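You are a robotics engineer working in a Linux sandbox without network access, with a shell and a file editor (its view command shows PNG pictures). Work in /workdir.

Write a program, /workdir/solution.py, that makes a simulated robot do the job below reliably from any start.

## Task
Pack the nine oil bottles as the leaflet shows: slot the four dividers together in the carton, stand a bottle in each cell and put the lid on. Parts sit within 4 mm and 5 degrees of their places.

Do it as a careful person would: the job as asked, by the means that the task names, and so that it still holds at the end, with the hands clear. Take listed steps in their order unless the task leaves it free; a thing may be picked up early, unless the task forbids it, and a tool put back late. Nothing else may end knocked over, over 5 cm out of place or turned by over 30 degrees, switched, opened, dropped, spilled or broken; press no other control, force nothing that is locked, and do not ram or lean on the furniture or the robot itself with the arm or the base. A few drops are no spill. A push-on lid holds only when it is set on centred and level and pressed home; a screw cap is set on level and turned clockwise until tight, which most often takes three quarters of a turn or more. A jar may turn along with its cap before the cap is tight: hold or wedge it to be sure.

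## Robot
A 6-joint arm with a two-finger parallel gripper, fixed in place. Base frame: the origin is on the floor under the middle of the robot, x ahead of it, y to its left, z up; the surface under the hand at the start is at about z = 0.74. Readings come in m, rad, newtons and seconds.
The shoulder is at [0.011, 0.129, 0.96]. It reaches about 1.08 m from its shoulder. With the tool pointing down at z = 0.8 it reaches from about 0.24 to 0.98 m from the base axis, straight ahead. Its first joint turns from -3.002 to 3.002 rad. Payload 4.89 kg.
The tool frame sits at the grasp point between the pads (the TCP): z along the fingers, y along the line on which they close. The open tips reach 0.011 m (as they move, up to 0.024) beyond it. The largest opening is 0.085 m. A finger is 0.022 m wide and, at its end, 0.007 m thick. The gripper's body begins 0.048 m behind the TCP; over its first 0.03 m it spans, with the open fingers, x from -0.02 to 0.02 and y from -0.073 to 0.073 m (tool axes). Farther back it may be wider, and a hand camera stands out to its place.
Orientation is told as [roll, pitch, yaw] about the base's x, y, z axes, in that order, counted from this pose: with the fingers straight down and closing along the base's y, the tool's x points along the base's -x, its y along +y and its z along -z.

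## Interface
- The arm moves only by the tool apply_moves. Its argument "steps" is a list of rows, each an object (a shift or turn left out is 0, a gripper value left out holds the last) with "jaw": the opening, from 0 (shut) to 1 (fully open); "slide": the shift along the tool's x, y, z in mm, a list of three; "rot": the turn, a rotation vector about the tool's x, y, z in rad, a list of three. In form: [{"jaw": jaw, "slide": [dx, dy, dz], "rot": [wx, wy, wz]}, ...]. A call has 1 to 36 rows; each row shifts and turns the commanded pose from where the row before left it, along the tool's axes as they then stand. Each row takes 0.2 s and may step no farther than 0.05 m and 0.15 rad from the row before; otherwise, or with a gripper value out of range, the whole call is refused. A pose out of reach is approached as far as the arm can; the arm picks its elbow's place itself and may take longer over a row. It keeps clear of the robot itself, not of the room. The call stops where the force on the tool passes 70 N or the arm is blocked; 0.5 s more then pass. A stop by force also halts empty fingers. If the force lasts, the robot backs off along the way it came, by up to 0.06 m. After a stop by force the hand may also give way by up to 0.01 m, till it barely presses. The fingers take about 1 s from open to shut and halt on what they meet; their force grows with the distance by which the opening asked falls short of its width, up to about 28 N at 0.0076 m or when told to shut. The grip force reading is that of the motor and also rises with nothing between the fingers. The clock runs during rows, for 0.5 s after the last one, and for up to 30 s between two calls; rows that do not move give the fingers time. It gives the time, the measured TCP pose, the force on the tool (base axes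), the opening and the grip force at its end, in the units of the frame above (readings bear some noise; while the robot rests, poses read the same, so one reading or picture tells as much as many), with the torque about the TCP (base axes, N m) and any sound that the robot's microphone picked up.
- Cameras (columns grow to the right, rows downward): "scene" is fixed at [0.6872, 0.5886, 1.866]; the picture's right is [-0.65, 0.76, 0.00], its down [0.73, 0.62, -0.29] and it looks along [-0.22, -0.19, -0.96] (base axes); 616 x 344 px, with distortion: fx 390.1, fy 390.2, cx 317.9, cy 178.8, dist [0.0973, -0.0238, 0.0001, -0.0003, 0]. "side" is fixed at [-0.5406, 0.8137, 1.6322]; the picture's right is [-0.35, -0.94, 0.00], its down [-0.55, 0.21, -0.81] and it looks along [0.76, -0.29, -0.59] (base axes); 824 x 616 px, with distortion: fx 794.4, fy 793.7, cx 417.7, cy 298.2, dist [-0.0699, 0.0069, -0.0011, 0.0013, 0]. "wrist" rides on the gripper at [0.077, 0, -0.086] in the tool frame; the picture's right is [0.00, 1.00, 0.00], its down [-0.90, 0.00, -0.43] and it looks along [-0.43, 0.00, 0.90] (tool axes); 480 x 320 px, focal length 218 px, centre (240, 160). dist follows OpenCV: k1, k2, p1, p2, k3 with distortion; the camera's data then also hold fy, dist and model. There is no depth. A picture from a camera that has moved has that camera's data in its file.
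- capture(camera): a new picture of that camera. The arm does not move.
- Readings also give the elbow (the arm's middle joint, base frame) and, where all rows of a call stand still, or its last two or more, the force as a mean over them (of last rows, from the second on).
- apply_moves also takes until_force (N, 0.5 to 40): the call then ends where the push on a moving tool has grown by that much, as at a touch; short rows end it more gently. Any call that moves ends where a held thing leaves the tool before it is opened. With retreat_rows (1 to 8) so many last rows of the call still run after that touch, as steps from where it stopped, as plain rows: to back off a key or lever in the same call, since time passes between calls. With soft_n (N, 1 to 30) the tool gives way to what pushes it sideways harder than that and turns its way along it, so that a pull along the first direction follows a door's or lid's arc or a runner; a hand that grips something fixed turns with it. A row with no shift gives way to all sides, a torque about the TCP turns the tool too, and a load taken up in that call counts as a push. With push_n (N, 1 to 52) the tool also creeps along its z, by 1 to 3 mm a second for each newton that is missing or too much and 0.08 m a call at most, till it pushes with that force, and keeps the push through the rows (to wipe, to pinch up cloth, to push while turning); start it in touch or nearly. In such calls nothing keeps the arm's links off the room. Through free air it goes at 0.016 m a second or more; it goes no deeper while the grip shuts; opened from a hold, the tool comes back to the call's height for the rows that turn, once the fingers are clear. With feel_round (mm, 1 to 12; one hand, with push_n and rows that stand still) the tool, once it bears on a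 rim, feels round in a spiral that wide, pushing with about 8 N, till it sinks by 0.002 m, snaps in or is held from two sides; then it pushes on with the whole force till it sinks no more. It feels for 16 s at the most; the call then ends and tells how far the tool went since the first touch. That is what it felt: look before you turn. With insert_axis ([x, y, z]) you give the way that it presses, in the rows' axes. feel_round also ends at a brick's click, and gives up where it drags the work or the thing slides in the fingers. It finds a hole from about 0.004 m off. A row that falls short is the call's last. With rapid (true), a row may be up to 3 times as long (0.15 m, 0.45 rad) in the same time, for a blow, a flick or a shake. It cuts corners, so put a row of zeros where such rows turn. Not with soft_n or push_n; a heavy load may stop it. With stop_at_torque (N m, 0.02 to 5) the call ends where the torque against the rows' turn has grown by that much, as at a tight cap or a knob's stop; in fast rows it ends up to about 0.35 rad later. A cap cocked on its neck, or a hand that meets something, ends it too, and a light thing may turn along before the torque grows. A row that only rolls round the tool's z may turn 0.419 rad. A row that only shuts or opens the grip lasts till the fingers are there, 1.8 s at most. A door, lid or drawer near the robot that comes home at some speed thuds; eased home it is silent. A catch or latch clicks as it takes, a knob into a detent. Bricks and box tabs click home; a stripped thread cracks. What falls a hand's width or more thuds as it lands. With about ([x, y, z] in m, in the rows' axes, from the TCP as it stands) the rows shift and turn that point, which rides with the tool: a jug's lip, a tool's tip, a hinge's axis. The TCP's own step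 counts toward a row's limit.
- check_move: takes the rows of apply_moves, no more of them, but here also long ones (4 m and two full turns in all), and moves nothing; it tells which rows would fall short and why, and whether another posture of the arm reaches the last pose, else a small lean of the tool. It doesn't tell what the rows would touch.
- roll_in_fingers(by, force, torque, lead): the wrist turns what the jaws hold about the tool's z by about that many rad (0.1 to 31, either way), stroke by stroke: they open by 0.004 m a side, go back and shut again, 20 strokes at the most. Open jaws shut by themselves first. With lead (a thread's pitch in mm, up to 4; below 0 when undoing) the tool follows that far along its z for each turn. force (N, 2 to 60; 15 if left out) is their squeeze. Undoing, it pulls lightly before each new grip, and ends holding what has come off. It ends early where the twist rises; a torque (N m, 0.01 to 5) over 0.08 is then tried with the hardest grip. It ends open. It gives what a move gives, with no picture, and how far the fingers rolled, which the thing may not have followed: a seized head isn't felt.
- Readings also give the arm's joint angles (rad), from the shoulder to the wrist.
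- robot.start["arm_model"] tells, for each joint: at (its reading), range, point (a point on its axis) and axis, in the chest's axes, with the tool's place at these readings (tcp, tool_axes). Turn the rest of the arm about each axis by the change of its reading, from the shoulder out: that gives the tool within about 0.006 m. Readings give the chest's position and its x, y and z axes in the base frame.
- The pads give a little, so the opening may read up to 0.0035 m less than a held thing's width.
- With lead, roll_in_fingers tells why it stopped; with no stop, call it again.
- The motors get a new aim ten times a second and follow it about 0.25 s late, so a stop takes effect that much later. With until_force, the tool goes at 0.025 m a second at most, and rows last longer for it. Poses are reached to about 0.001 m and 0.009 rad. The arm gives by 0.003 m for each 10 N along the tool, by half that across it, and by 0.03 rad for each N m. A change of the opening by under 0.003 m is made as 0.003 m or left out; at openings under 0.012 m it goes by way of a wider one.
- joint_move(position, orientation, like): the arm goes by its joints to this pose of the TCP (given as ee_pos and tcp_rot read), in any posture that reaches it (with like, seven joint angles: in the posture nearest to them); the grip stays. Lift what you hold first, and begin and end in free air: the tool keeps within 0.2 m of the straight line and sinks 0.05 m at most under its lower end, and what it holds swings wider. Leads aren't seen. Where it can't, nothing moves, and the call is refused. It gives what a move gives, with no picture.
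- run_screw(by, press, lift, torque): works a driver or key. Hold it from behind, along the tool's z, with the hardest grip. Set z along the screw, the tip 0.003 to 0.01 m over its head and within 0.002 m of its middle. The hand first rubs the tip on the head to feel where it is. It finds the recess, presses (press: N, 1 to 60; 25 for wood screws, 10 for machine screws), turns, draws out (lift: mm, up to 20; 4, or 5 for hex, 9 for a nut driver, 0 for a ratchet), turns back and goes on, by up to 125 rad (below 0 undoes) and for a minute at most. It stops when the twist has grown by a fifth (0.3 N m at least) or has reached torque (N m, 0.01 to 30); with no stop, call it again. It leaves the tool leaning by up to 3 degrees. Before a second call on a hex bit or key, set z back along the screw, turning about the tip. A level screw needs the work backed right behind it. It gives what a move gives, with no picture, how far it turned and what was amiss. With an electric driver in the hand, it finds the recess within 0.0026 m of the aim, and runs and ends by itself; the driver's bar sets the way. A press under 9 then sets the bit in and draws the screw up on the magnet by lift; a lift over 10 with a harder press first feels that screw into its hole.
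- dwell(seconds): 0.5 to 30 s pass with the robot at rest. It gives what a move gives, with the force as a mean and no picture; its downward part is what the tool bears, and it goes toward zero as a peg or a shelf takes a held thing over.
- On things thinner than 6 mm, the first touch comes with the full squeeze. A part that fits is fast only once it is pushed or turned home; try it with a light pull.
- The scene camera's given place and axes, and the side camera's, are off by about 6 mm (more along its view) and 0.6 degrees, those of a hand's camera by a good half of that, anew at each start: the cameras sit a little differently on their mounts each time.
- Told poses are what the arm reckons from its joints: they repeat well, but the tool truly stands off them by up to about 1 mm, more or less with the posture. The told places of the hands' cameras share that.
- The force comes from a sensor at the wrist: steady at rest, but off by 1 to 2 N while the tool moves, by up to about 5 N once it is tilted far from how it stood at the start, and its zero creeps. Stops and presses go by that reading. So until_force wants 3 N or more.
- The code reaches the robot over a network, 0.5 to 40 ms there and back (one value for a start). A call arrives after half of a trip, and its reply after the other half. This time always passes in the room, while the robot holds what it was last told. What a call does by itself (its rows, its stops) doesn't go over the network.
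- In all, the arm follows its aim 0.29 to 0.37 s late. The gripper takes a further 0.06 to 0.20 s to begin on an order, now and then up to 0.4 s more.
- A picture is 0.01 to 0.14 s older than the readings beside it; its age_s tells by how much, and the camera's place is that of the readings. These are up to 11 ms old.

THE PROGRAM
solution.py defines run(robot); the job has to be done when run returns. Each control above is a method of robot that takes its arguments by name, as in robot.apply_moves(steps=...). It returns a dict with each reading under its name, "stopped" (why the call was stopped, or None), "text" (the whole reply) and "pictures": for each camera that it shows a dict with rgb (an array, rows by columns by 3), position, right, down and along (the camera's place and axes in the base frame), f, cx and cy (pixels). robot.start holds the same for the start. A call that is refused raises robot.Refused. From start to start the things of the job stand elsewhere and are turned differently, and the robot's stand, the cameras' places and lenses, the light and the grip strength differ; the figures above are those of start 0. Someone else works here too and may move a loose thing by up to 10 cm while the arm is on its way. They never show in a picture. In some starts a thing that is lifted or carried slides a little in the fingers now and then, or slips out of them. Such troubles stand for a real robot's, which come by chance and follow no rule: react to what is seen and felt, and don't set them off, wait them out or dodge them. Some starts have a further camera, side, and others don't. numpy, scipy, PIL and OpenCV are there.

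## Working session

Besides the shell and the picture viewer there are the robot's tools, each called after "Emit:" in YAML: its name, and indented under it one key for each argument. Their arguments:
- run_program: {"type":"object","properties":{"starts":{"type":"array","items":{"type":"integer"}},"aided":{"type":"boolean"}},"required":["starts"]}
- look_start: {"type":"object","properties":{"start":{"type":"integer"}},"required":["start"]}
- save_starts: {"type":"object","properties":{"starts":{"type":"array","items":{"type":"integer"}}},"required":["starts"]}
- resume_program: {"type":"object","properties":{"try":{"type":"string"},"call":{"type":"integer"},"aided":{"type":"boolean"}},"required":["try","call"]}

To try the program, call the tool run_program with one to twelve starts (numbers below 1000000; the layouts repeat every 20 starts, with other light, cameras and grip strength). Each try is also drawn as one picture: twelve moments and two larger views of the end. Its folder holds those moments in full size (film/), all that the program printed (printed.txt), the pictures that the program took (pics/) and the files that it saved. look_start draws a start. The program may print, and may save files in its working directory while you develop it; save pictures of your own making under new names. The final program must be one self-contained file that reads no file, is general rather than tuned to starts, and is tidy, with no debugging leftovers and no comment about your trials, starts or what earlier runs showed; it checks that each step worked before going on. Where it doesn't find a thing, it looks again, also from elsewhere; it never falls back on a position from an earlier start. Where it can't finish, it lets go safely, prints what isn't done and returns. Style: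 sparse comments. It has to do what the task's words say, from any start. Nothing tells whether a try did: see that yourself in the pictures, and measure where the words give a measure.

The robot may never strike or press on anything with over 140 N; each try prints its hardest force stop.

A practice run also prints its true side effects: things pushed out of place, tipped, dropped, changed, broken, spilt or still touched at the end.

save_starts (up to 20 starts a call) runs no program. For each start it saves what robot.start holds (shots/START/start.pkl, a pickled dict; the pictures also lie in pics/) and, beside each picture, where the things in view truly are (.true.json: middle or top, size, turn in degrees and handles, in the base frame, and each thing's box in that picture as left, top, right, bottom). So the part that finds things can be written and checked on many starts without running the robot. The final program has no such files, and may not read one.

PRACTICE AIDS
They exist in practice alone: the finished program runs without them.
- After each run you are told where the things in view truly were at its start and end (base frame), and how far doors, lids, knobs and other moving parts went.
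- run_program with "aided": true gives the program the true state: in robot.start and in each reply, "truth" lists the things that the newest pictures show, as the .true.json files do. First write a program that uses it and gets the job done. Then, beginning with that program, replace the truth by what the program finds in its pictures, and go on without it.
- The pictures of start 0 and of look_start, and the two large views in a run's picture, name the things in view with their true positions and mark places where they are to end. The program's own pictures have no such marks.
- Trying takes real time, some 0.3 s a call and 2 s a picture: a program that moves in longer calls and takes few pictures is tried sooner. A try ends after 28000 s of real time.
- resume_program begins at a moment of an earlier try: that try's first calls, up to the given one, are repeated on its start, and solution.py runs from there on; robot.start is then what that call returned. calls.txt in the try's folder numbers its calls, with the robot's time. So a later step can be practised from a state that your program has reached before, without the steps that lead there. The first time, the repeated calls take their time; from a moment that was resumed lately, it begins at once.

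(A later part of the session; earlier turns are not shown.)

View /workdir/v/all_scene.png

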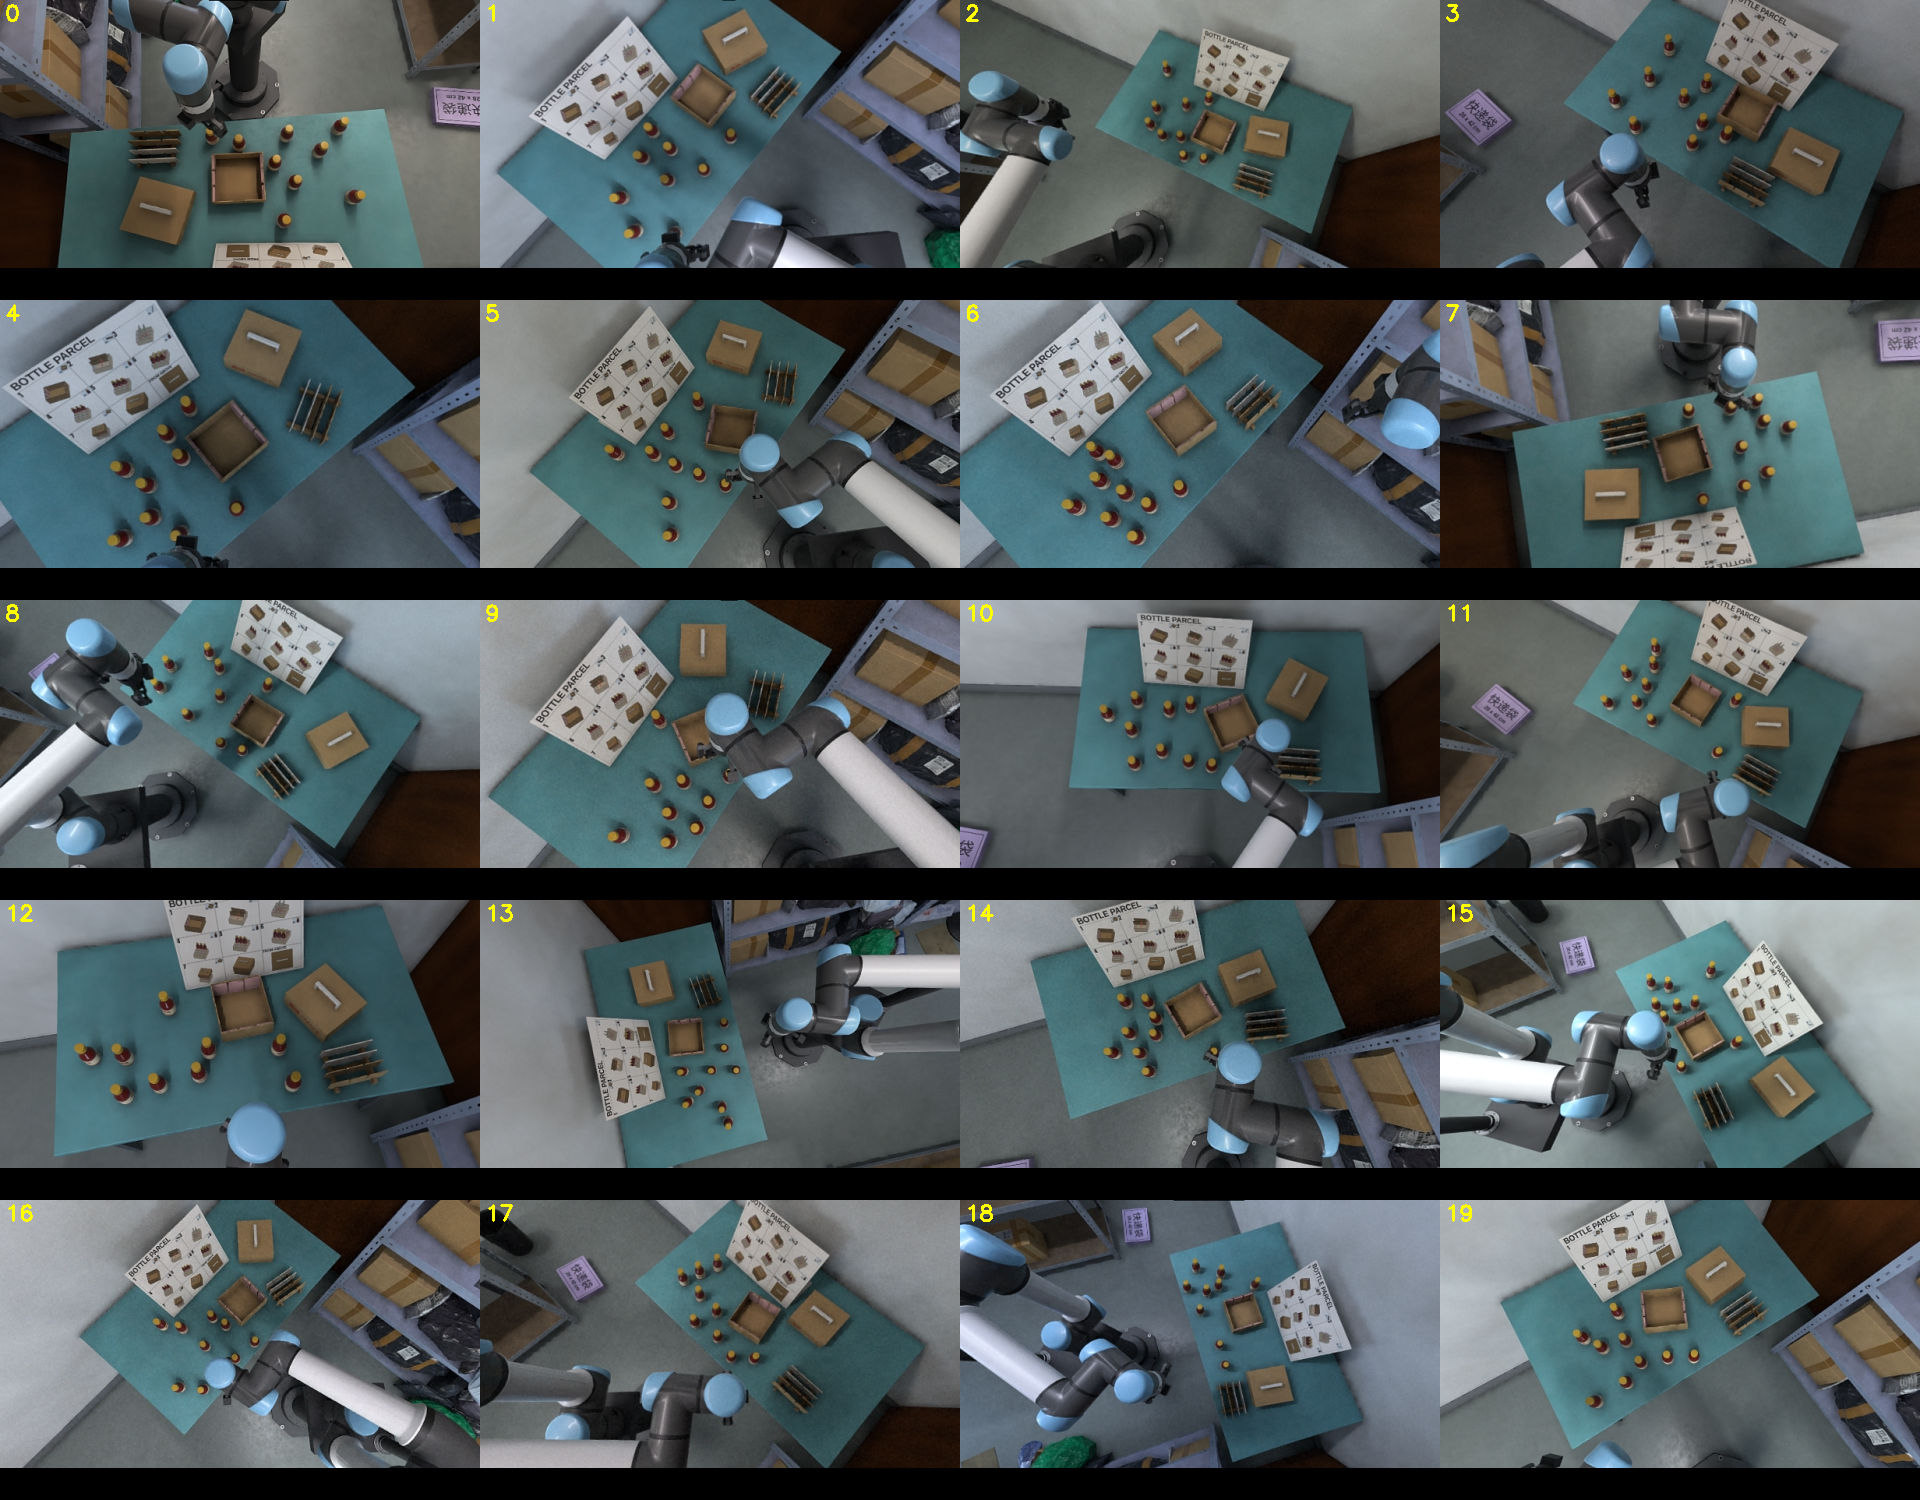

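View /workdir/v/all_side.png

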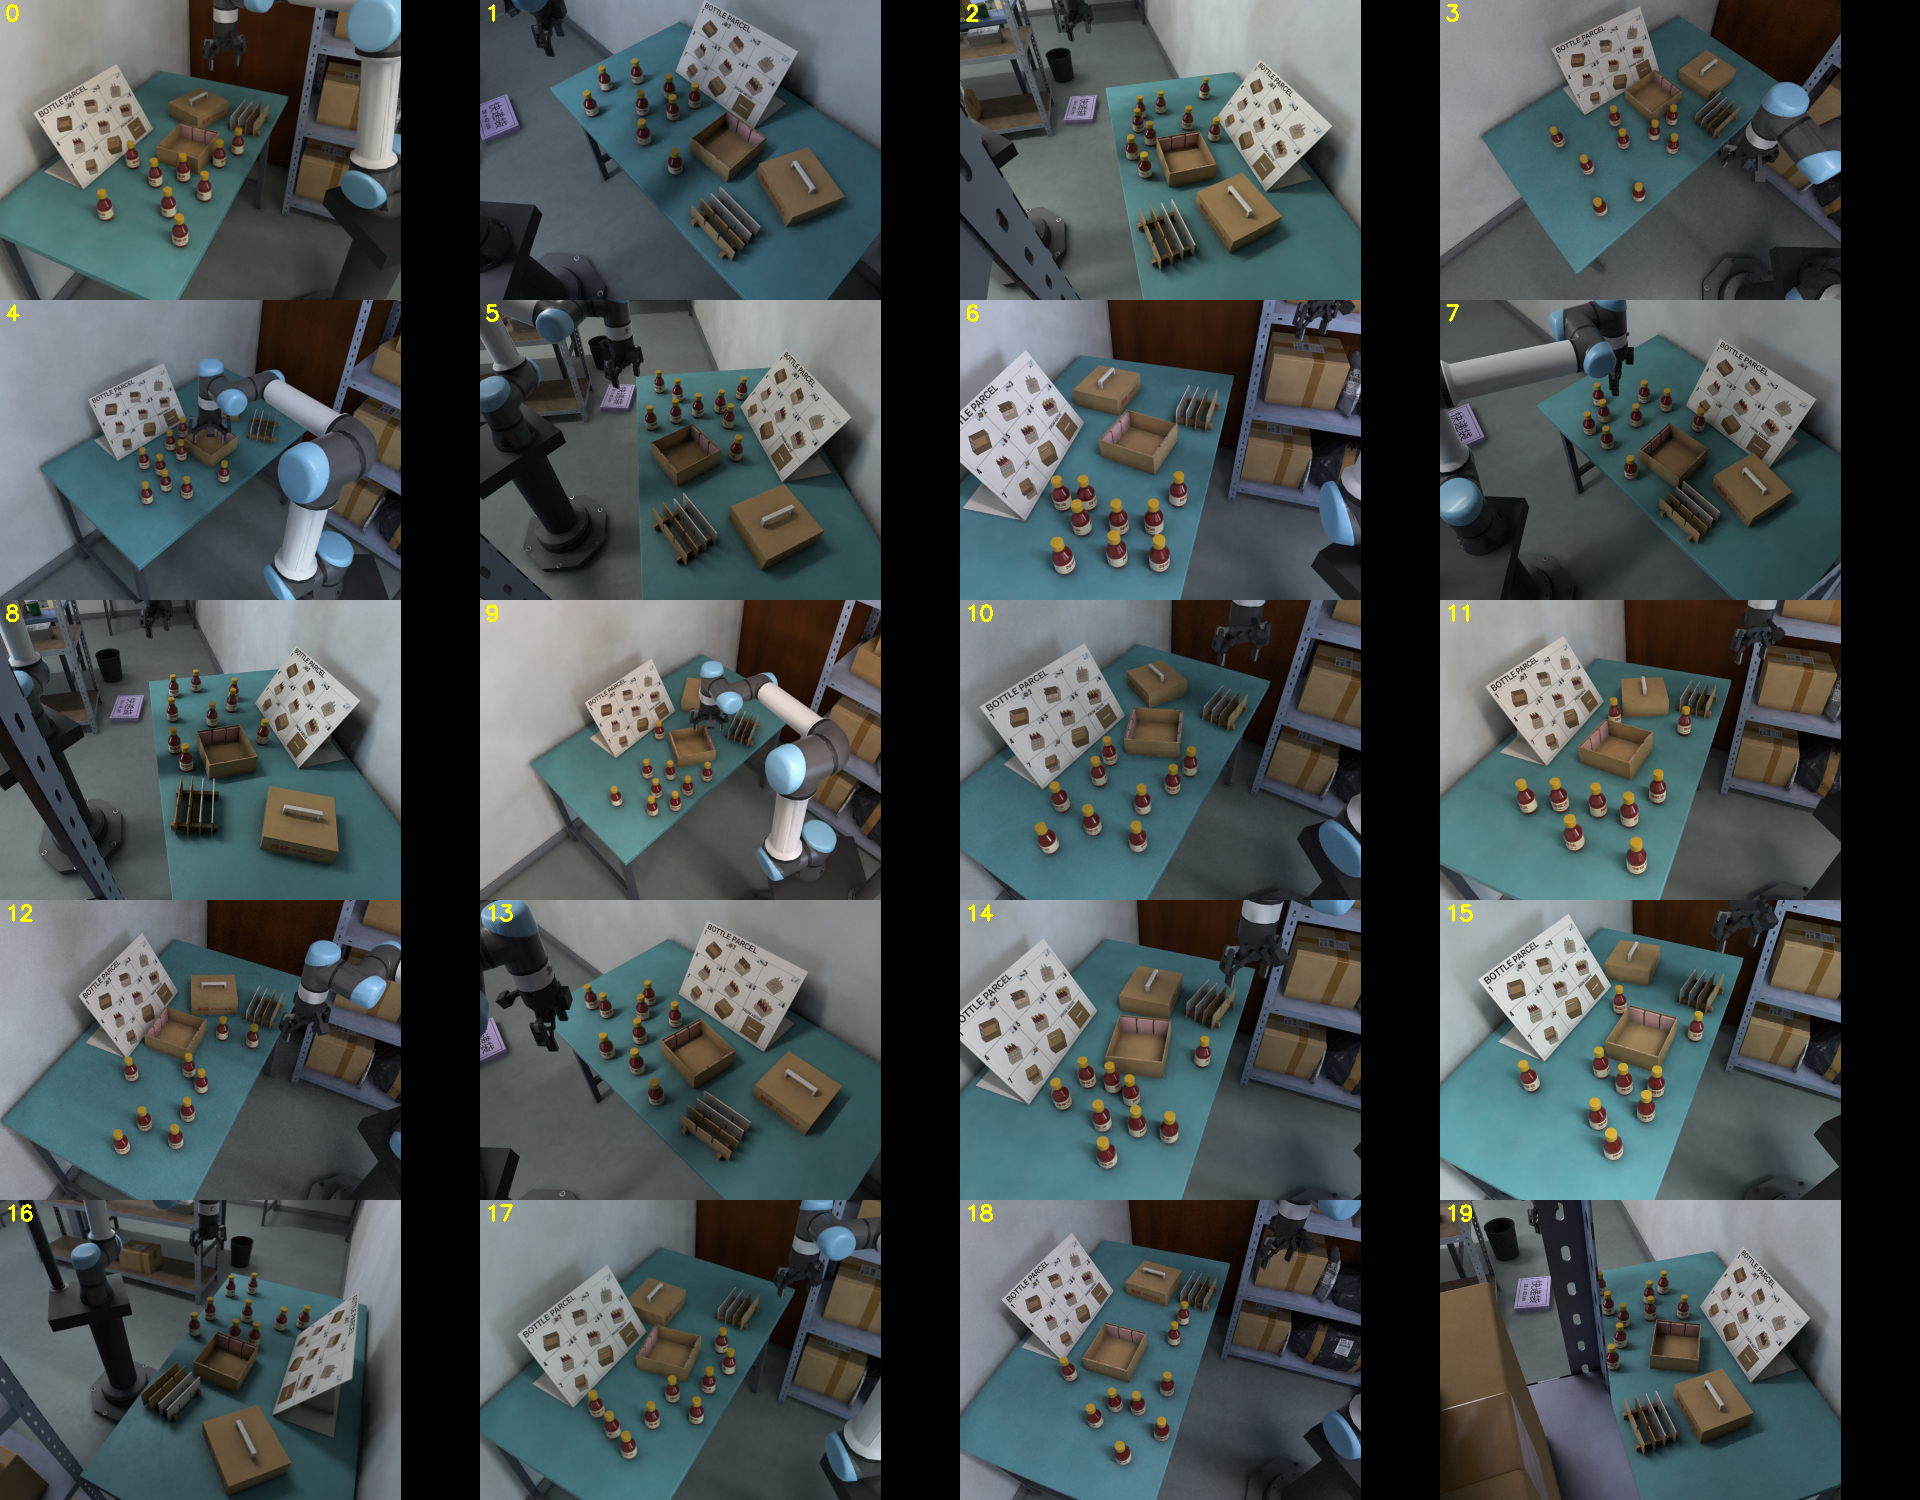

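```bash
cd /workdir; python3 -c "
import cv2,numpy as np
def crop(s,cam,x0,y0,x1,y1,k,n):
    im=cv2.imread(f'shots/{s}/pics/000_{cam}.png')[y0:y1,x0:x1]
    im=np.clip((im/255.)**0.75*1.15*255,0,255).astype(np.uint8)
    cv2.imwrite(f'v/{n}.png',cv2.resize(im,None,fx=k,fy=k,interpolation=cv2.INTER_CUBIC))
crop(13,'side',380,220,760,560,4,'a')
crop(13,'side',400,30,690,320,4,'b')
"
```

```text
(no output)
```

View /workdir/v/a.png

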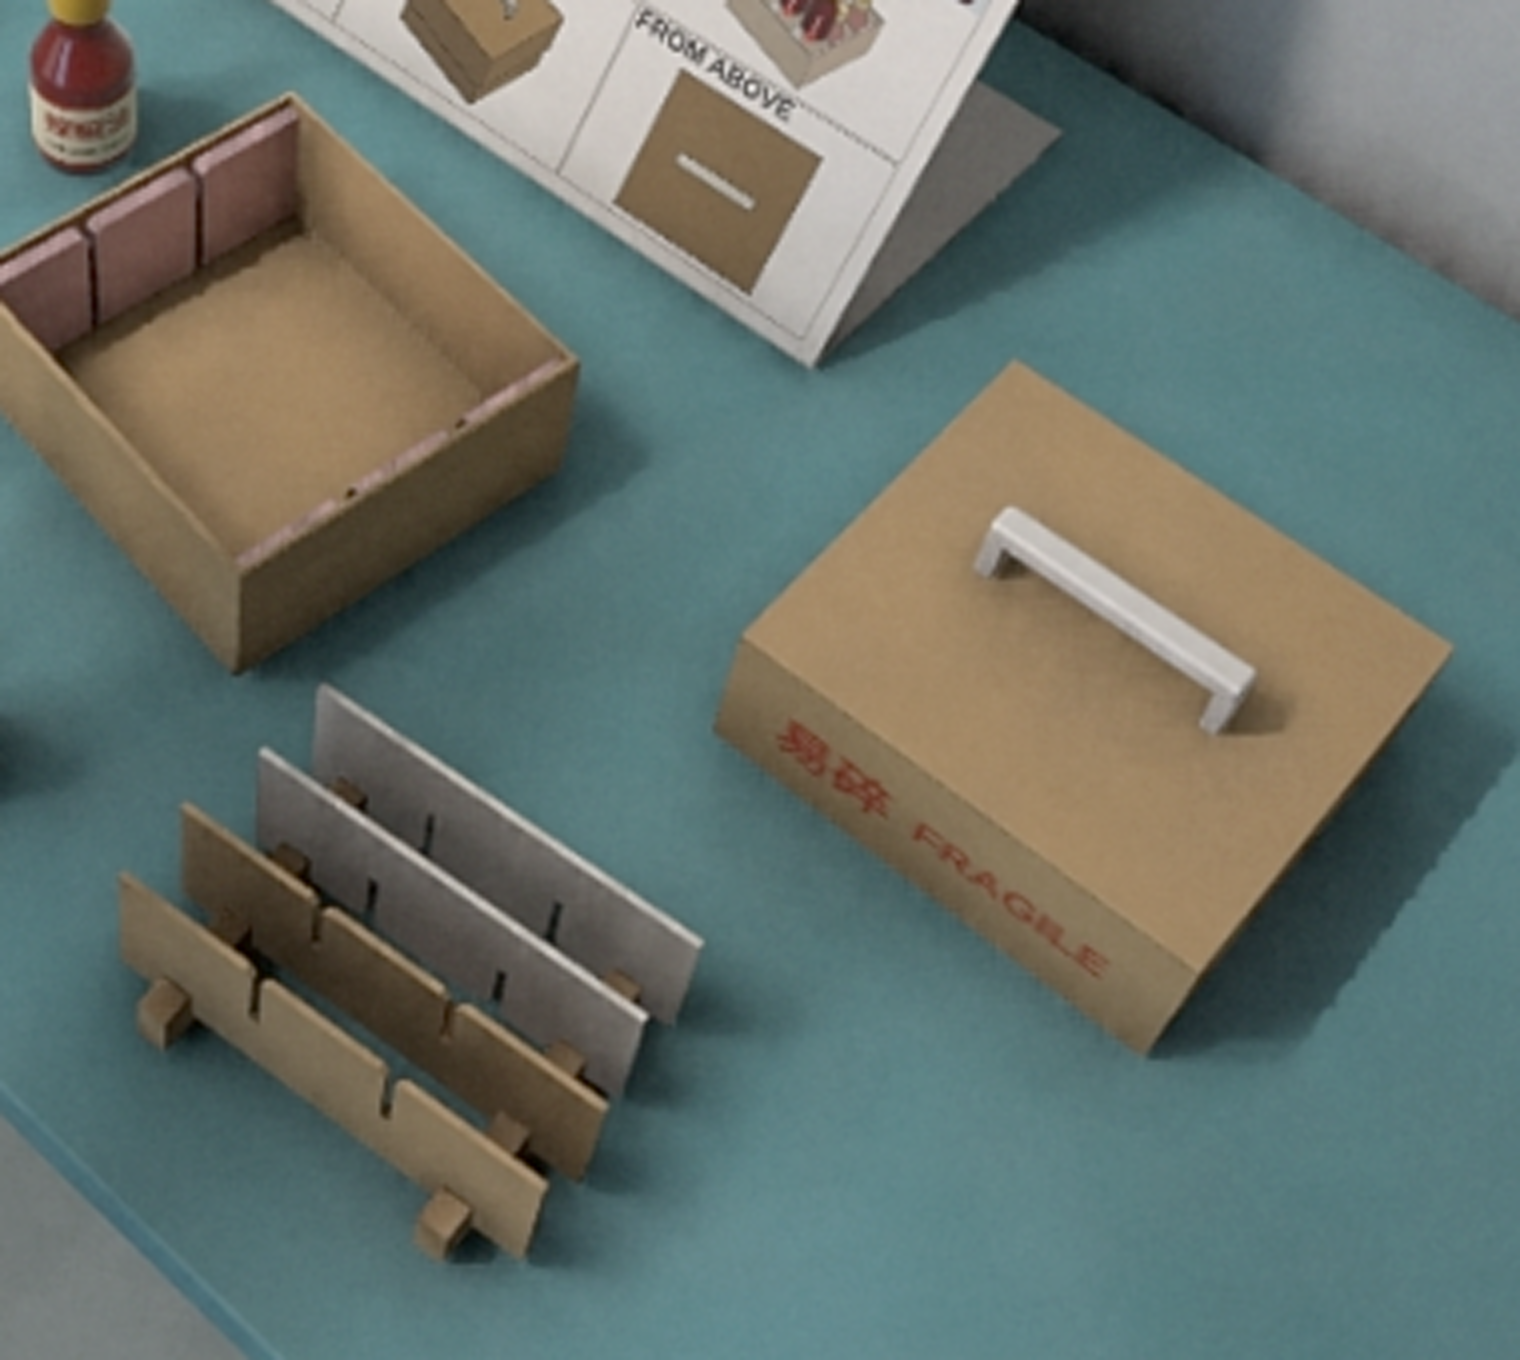

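View /workdir/v/b.png

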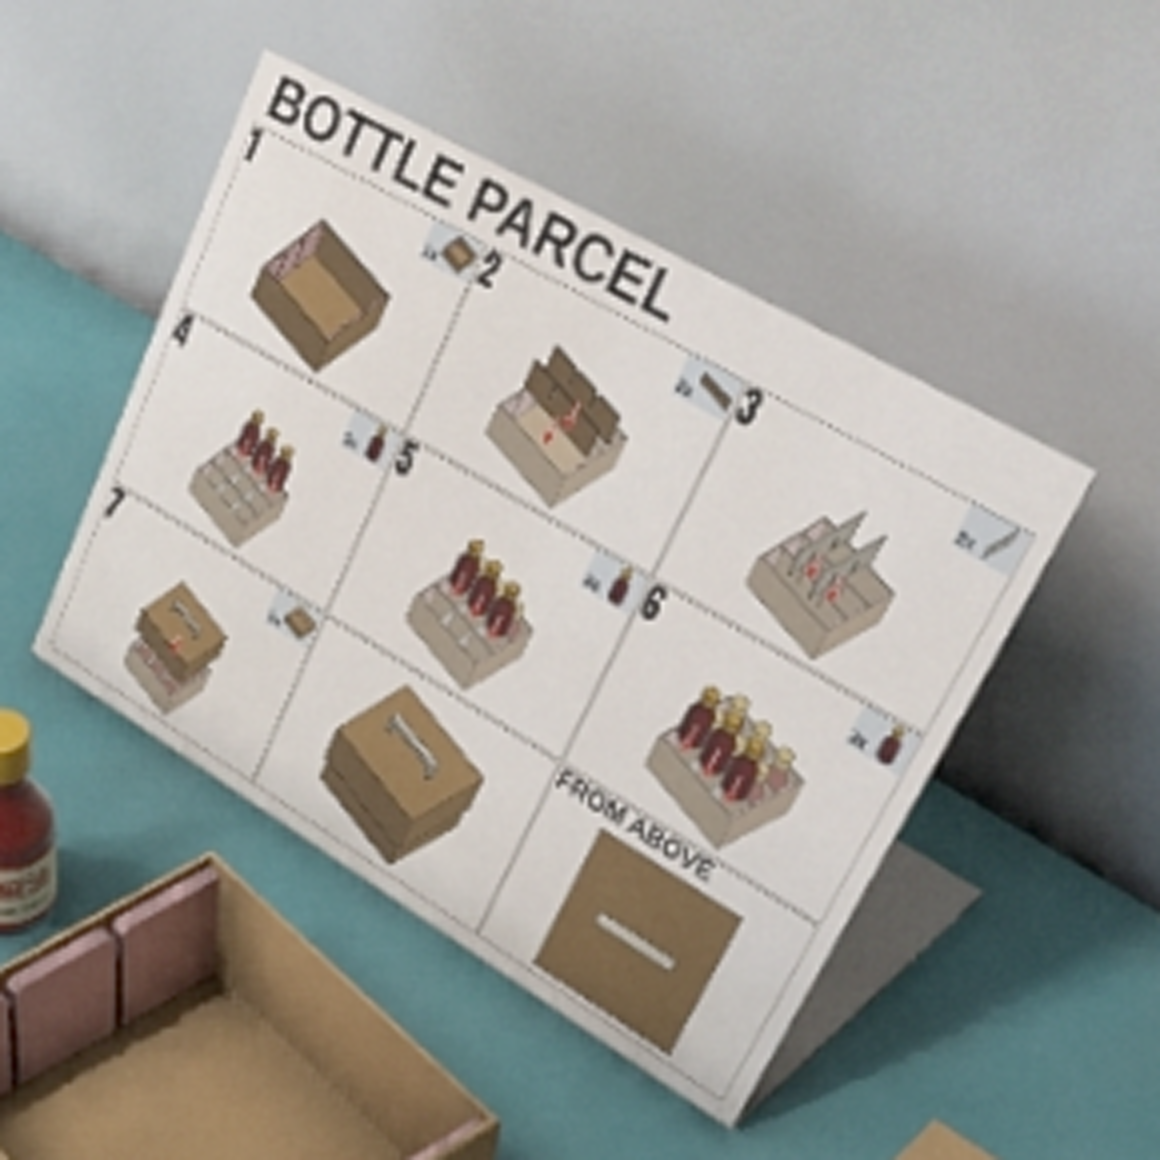

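Emit:
look_start:
  start: 4

```text
time: 0.0
ee_pos: [0.4592, 0.3476, 1.0773]
tcp_rot: [0.0, 0.0, 0.0]
contact_force: [0.0, 0.0, 0.0]
moment: [0.0, 0.0, 0.0]
grip_width: 0.0853
gripper_force: 0.0
joint angles: [0.461, 0.061, 0.0, 1.677, 1.738, 1.571, 0.461]
elbow: [0.08, 0.018, 1.384]
chest position: [0.0, -0.0002, 0.9601]
chest axes: [[1.0, 0.0, 0.0], [0.0, 1.0, 0.0], [0.0, 0.0, 1.0]]
pictures: runs/002_start4/pics/000_scene.png, runs/002_start4/pics/000_wrist.png, runs/002_start4/pics/000_side.png
```

View /workdir/runs/002_start4/pics/000_scene.png

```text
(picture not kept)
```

```bash
mkdir -p /workdir/dev; cd /workdir; cat > dev/x1.py <<'EOF'
import numpy as np, pickle, time, os
from scipy.spatial.transform import Rotation as Rot
R0=np.diag([-1.,1,-1])
def rz(a): return Rot.from_rotvec([0,0,a]).as_matrix()
def ry(a): return Rot.from_rotvec([0,a,0]).as_matrix()
LOG=[]
def pose(r): return np.array(r['ee_pos']), Rot.from_euler('xyz',r['tcp_rot']).as_matrix()@R0
def run(robot):
    print(os.getcwd(), [a for a in dir(robot) if not a.startswith('_')])
    st=robot.start; last=[st]
    tr={}
    for t in st['truth']: tr.setdefault(t['name'],[]).append(t)
    print(type(st['truth']), st['truth'][:2])
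    def go(p,R,jaw=None,step=0.04):
        p0,Ra=pose(last[0])
        rv=Rot.from_matrix(Ra.T@R).as_rotvec()
        n=int(max(1,np.ceil(np.linalg.norm(p-p0)/step),np.ceil(np.linalg.norm(rv)/0.14)))
        rows=[];Rc=Ra
        for i in range(n):
            rows.append(dict(slide=list(Rc.T@(p-p0)/n*1000),rot=list(rv/n)))
            if jaw is not None: rows[-1]['jaw']=jaw
            Rc=Rc@Rot.from_rotvec(rv/n).as_matrix()
        t=time.time()
        r=robot.apply_moves(steps=rows); last[0]=r
        p1,R1=pose(r)
        print('go',n,np.round((p1-p)*1000,2),np.round(Rot.from_matrix(R1@R.T).as_rotvec(),4),r['stopped'],'pics',list(r.get('pictures',{})),'t',r['time'],round(time.time()-t,2))
        return r
    def snap(tag):
        t=time.time()
        r=robot.capture(camera='wrist')
        print('snap',tag,round(time.time()-t,2),r.get('ee_pos'),r.get('time'))
        LOG.append((tag,r,last[0]))
        return r
    c=tr['bottle carton'][0]; cp=np.array(c['centre']); cy=np.radians(c['yaw'])
    def view(target,yaw,pitch,dist,tag):
        R=rz(yaw)@ry(pitch)@R0
        al=R@np.array([-0.43,0,0.903]); cam=np.array(target)-al*dist
        p=cam-R@np.array([0.077,0,-0.086])
        r=go(p,R); 
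        r2=robot.dwell(seconds=0.5); last[0]=r2
        p1,R1=pose(r2); print('  after dwell',np.round((p1-p)*1000,2),np.round(Rot.from_matrix(R1@R.T).as_rotvec(),4))
        return r,snap(tag)
    r,s=view([cp[0],cp[1],0.80],cy,0,0.27,'carton')
    print(r['text']);print(s['text']);print(s.keys())
    view([cp[0],cp[1],0.80],cy,0.2,0.22,'carton')
    view([cp[0],cp[1],0.80],cy+np.pi/2,0,0.27,'carton')
    view([cp[0],cp[1],0.80],cy+np.pi,0,0.27,'carton')
    d=np.array([np.cos(cy),np.sin(cy),0])
    view(np.array([cp[0],cp[1],0.80])-0.075*d,cy+np.pi,-0.0,0.17,'groove')
    view([cp[0],cp[1],0.80],cy+np.pi/2,0,0.30,'carton')
    s=tr['divider stand'][0]; sp=np.array(s['centre']); sy=np.radians(s['yaw'])
    view([sp[0],sp[1],0.80],sy+np.pi/2,0,0.27,'stand')
    view([sp[0],sp[1],0.79],sy+np.pi/2,-0.35,0.2,'stand')
    view([sp[0],sp[1],0.80],sy,0,0.22,'stand')
    l=tr['carton lid'][0]; lp=np.array(l['centre']); ly=np.radians(l['yaw'])
    view([lp[0],lp[1],0.82],ly+np.pi/2,0,0.27,'lid')
    view([lp[0],lp[1],0.82],ly,0,0.24,'lid')
    view([0.44,0.55,0.82],0.8,0,0.3,'bottles')
    view([0.44,0.517,0.83],0.8,0,0.17,'bottles')
    print(robot.check_move(steps=[dict(slide=[-500,0,0])])['text'])
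    pickle.dump((st,LOG),open('log.pkl','wb'))
EOF
cp dev/x1.py solution.py
```

```text
(no output)
```

Emit:
run_program:
  starts: [0]
  aided: true

```text
start 0: the program ran to its end; ended at 44 s after 40 calls; force stops 0; side effects: none; picture: runs/003_start0/film.png
truly, at the start (base frame, m): bottle carton middle [0.568, 0.452, 0.776], turned -47.0 degrees; long divider middle [0.637, 0.113, 0.778], turned -47.0 degrees; cross divider middle [0.687, 0.159, 0.778], turned -47.0 degrees; long divider middle [0.662, 0.136, 0.778], turned -47.0 degrees; cross divider middle [0.712, 0.182, 0.778], turned -47.0 degrees; oil bottle middle [0.356, 0.802, 0.794], turned -64.0 degrees; oil bottle middle [0.44, 0.517, 0.794], turned 123.0 degrees; oil bottle middle [0.449, 0.615, 0.794], turned -64.0 degrees; oil bottle middle [0.513, 0.277, 0.794], turned -100.0 degrees; oil bottle middle [0.177, 0.616, 0.794], turned -22.0 degrees; oil bottle middle [0.326, 0.483, 0.794], turned -82.0 degrees; oil bottle middle [0.468, 0.37, 0.794], turned -135.0 degrees; oil bottle middle [0.296, 0.614, 0.794], turned -86.0 degrees; oil bottle middle [0.576, 0.666, 0.794], turned -141.0 degrees; carton lid middle [0.822, 0.319, 0.789], turned -65.0 degrees; divider stand middle [0.675, 0.148, 0.752], turned -47.0 degrees
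truly, at the end (base frame, m): bottle carton middle [0.568, 0.452, 0.776], turned -47.0 degrees; long divider middle [0.637, 0.113, 0.778], turned -47.0 degrees; cross divider middle [0.687, 0.159, 0.778], turned -47.0 degrees; long divider middle [0.662, 0.136, 0.778], turned -47.0 degrees; cross divider middle [0.712, 0.182, 0.778], turned -47.0 degrees; oil bottle middle [0.356, 0.802, 0.794], turned -64.0 degrees; oil bottle middle [0.44, 0.517, 0.794], turned 123.0 degrees; oil bottle middle [0.449, 0.615, 0.794], turned -64.0 degrees; oil bottle middle [0.513, 0.277, 0.794], turned -100.0 degrees; oil bottle middle [0.177, 0.616, 0.794], turned -22.0 degrees; oil bottle middle [0.326, 0.483, 0.794], turned -82.0 degrees; oil bottle middle [0.468, 0.37, 0.794], turned -135.0 degrees; oil bottle middle [0.296, 0.614, 0.794], turned -86.0 degrees; oil bottle middle [0.576, 0.666, 0.794], turned -141.0 degrees; carton lid middle [0.822, 0.319, 0.789], turned -65.0 degrees; leaflet middle [0.719, 0.759, 0.873], turned -49.0 degrees
 -0.7, 0.6]
moment: [0.13, 0.03, 0.03]
grip_width: 0.0852
gripper_force: 0.0
joint angles: [0.586, 0.489, 0.0, 1.438, 1.927, 1.573, 1.407]
elbow: [0.2219, 0.1159, 1.335]
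joints allow a turn about the tool's z of: [1.571, -4.363]
chest position: [-0.0002, 0.0001, 0.9599]
chest axes: [[1.0, 0.0001, 0.0], [-0.0001, 1.0, 0.0], [0.0, 0.0, 1.0]]
taken
dict_keys(['stopped', 'text', 'taken', 'truth', 'pictures'])
go 2 [-0.    0.55  0.79] [0.0007 0.0007 0.0003] None pics [] t 4.1 0.55
  after dwell [-0.    0.65  0.69] [-0.0007 -0.0007  0.0023]
snap carton 0.52 None None
go 12 [-0.4  -1.03 -0.01] [ 0.0022  0.002  -0.0025] None pics [] t 8.3 1.34
  after dwell [-0.   -0.83 -0.21] [ 0.0022  0.002  -0.0025]
snap carton 0.39 None None
go 12 [-0.07  0.9  -0.51] [-0.0014  0.0015 -0.0013] None pics [] t 12.4 1.38
  after dwell [-0.17  0.8  -0.51] [ 0.      0.     -0.0033]
snap carton 0.45 None None
go 4 [-0.29 -0.6  -0.11] [-0.0015 -0.0014 -0.0033] None pics [] t 15.0 0.78
  after dwell [-0.19 -0.8  -0.11] [ 0.      0.     -0.0033]
snap groove 0.38 None None
go 12 [0.53 0.16 0.5 ] [ 0.0042 -0.0015  0.0065] None pics [] t 19.1 1.39
  after dwell [0.63 0.26 0.4 ] [ 0.0035 -0.0008  0.0085]
snap carton 0.3 None None
go 8 [-1.1  -1.33  0.69] [ 0.0014 -0.0015  0.0015] None pics [] t 22.4 0.95
  after dwell [-1.2  -0.63  0.69] [-0.0029 -0.0027  0.0015]
snap stand 0.34 None None
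go 3 [ 0.41 -0.11  0.42] [-0.002   0.0063 -0.0025] None pics [] t 24.7 0.6
  after dwell [ 0.41 -0.01  0.52] [-0.002   0.0063 -0.0025]
snap stand 0.55 None None
go 12 [-0.2   0.23 -0.56] [ 0.0014 -0.0015 -0.0017] None pics [] t 28.8 1.21
  after dwell [-0.3   0.03 -0.06] [ 0.0027 -0.0029  0.0003]
snap stand 0.54 None None
go 9 [-0.36  0.62 -1.21] [-0.0057  0.0029 -0.0033] None pics [] t 32.3 1.16
  after dwell [-0.26  0.22 -0.81] [-0.0027  0.001  -0.0053]
snap lid 0.36 None None
go 12 [ 0.47 -0.75  0.48] [0.0028 0.0035 0.0035] None pics [] t 36.5 1.39
  after dwell [ 0.57 -0.85  0.68] [0.0028 0.0035 0.0075]
snap lid 0.32 None None
go 14 [-0.07  2.3  -2.  ] [ 0.0015 -0.0071 -0.001 ] None pics [] t 41.0 1.43
  after dwell [ 0.43  2.1  -2.1 ] [ 0.0022 -0.0049 -0.004 ]
snap bottles 0.53 None None
go 3 [-0.32 -0.6  -0.61] [-0.0029  0.0028 -0.002 ] None pics [] t 43.3 0.82
  after dwell [-0.32 -0.5  -0.21] [-0.0014 -0.0014 -0.003 ]
snap bottles 0.37 None None
would fall short: row 1 (row 1: joint 3 at its end (1 is at the shoulder); short by 0.236 m and 0.0 rad; no clear posture reaches the last pose from here)
```

```bash
cd /workdir; ls runs/003_start0 runs/003_start0/pics | head -60; head -c 3000 runs/003_start0/printed.txt; cat runs/003_start0/calls.txt | head -5; python3 -c "
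import cv2,glob,numpy as np
fs=sorted(glob.glob('runs/003_start0/pics/*wrist.png'))[-13:]
ims=[cv2.resize(cv2.imread(f),None,fx=2,fy=2,interpolation=cv2.INTER_CUBIC) for f in fs]
cv2.imwrite('v/a.png',np.vstack([np.hstack(ims[0:2]),np.hstack(ims[3:5])]))
cv2.imwrite('v/b.png',np.vstack([np.hstack(ims[6:8]),np.hstack([ims[8],ims[9]]),np.hstack([ims[11],ims[12]])]))
"
```

```text
runs/003_start0:
calls.txt
film
film.png
log.pkl
pics
printed.txt
solution.py

runs/003_start0/pics:
000_scene.json
000_scene.png
000_side.json
000_side.png
000_wrist.json
000_wrist.png
003_wrist.json
003_wrist.png
007_wrist.json
007_wrist.png
010_wrist.json
010_wrist.png
014_wrist.json
014_wrist.png
017_wrist.json
017_wrist.png
021_wrist.json
021_wrist.png
024_wrist.json
024_wrist.png
028_wrist.json
028_wrist.png
032_wrist.json
032_wrist.png
035_wrist.json
035_wrist.png
039_wrist.json
039_wrist.png
043_wrist.json
043_wrist.png
046_wrist.json
046_wrist.png
/workdir/runs/003_start0 ['Refused', 'start']
<class 'list'> [{'name': 'bottle carton', 'centre': [0.568, 0.452, 0.776], 'size': [0.182, 0.168, 0.072], 'yaw': -47.0, 'tilt': 0, 'foot_top_z': [0.74, 0.812]}, {'name': 'long divider', 'centre': [0.637, 0.113, 0.778], 'size': [0.174, 0.003, 0.064], 'yaw': -47.0, 'tilt': 0, 'foot_top_z': [0.746, 0.81]}]
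go 6 [ 0.07 -0.2  -0.81] [-0.0015 -0.0014  0.0003] None pics [] t 2.0 0.91
  after dwell [-0.03 -0.3  -0.61] [-0.0001 -0.0028  0.0023]
snap carton 0.4 None None
time: 2.0
ee_pos: [0.5414, 0.4804, 0.957]
tcp_rot: [0.0, -0.002, -0.82]
contact_force: [0.1, -0.7, 0.6]
moment: [0.13, 0.03, 0.03]
grip_width: 0.0852
gripper_force: 0.0
joint angles: [0.586, 0.489, 0.0, 1.438, 1.927, 1.573, 1.407]
elbow: [0.2219, 0.1159, 1.335]
joints allow a turn about the tool's z of: [1.571, -4.363]
chest position: [-0.0002, 0.0001, 0.9599]
chest axes: [[1.0, 0.0001, 0.0], [-0.0001, 1.0, 0.0], [0.0, 0.0, 1.0]]
taken
dict_keys(['stopped', 'text', 'taken', 'truth', 'pictures'])
go 2 [-0.    0.55  0.79] [0.0007 0.0007 0.0003] None pics [] t 4.1 0.55
  after dwell [-0.    0.65  0.69] [-0.0007 -0.0007  0.0023]
snap carton 0.52 None None
go 12 [-0.4  -1.03 -0.01] [ 0.0022  0.002  -0.0025] None pics [] t 8.3 1.34
  after dwell [-0.   -0.83 -0.21] [ 0.0022  0.002  -0.0025]
snap carton 0.39 None None
go 12 [-0.07  0.9  -0.51] [-0.0014  0.0015 -0.0013] None pics [] t 12.4 1.38
  after dwell [-0.17  0.8  -0.51] [ 0.      0.     -0.0033]
snap carton 0.45 None None
go 4 [-0.29 -0.6  -0.11] [-0.0015 -0.0014 -0.0033] None pics [] t 15.0 0.78
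  after dwell [-0.19 -0.8  -0.11] [ 0.      0.     -0.0033]
snap groove 0.38 None None
go 12 [0.53 0.16 0.5 ] [ 0.0042 -0.0015  0.0065] None pics [] t 19.1 1.39
  after dwell [0.63 0.26 0.4 ] [ 0.0035 -0.0008  0.0085]
snap carton 0.3 None None
go 8 [-1.1  -1.33  0.69] [ 0.0014 -0.0015  0.0015] None pics [] t 22.4 0.95
  after dwell [-1.2  -0.63  0.69] [-0.0029 -0.0027  0.0015]
snap stand 0.34 None None
go 3 [ 0.41 -0.11  0.42] [-0.002   0.0063 -0.0025] None pics [] t 24.7 0.6
  after dwell [ 0.41 -0.01  0.52] [-0.002   0.0063 -0.0025]
snap stand 0.55 None None
go 12 [-0.2   0.23 -0.56] [ 0.0014 -0.0015 -0.0017] None pics [] t 28.8 1.21
  after dwell [-0.3   0.03 -0.06] [ 0.0027 -0.0029  0.0003]
snap stand 0.54 None None
go 9 [-0.36  0.62 -1.21] [-0.0057  0.0029 -0.0033] None pics [] t 32.3 1.16
  after dwell [-0.26  0.22 -0.81] [-0.0027  0.001  -0.0053]
snap lid 0.36 None None
go 12 [ 0.47 -0.75  0.48] [0.0028 0.0035 0.0035] None pics [] t 36.5 1.39
  after dwell [ 0.57 -0.85  0.68] [0.0028 0.0035 0.0075]
snap lid 0.32 None None
go 14 [-0.07  2.3  -2.  ] [ 0.0015 -0.0071 -0.001 ] None pics [] t 41.0 1.43
  after dwell [ 0.43  2.1  -2.1 ] [ 0.0022 -0.0049 -0.004 ]
snap bottles 0.53 None None
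go 3 [-0.32 -0.6  -0.61] [-0.0029  0.0028 -0.002 ] None pics [] t 43.3 0.82
  after dwell [-0.32 -0.5  -0.21] [-0.0014 -0.0014 -0.003 ]
snap bottles 0.37 None None
would fall short: row 1 (row 1: joint 3 at its end 1 2.0 s apply_moves
2 3.0 s dwell
3 3.0 s capture
4 4.1 s apply_moves
5 5.1 s dwell
```

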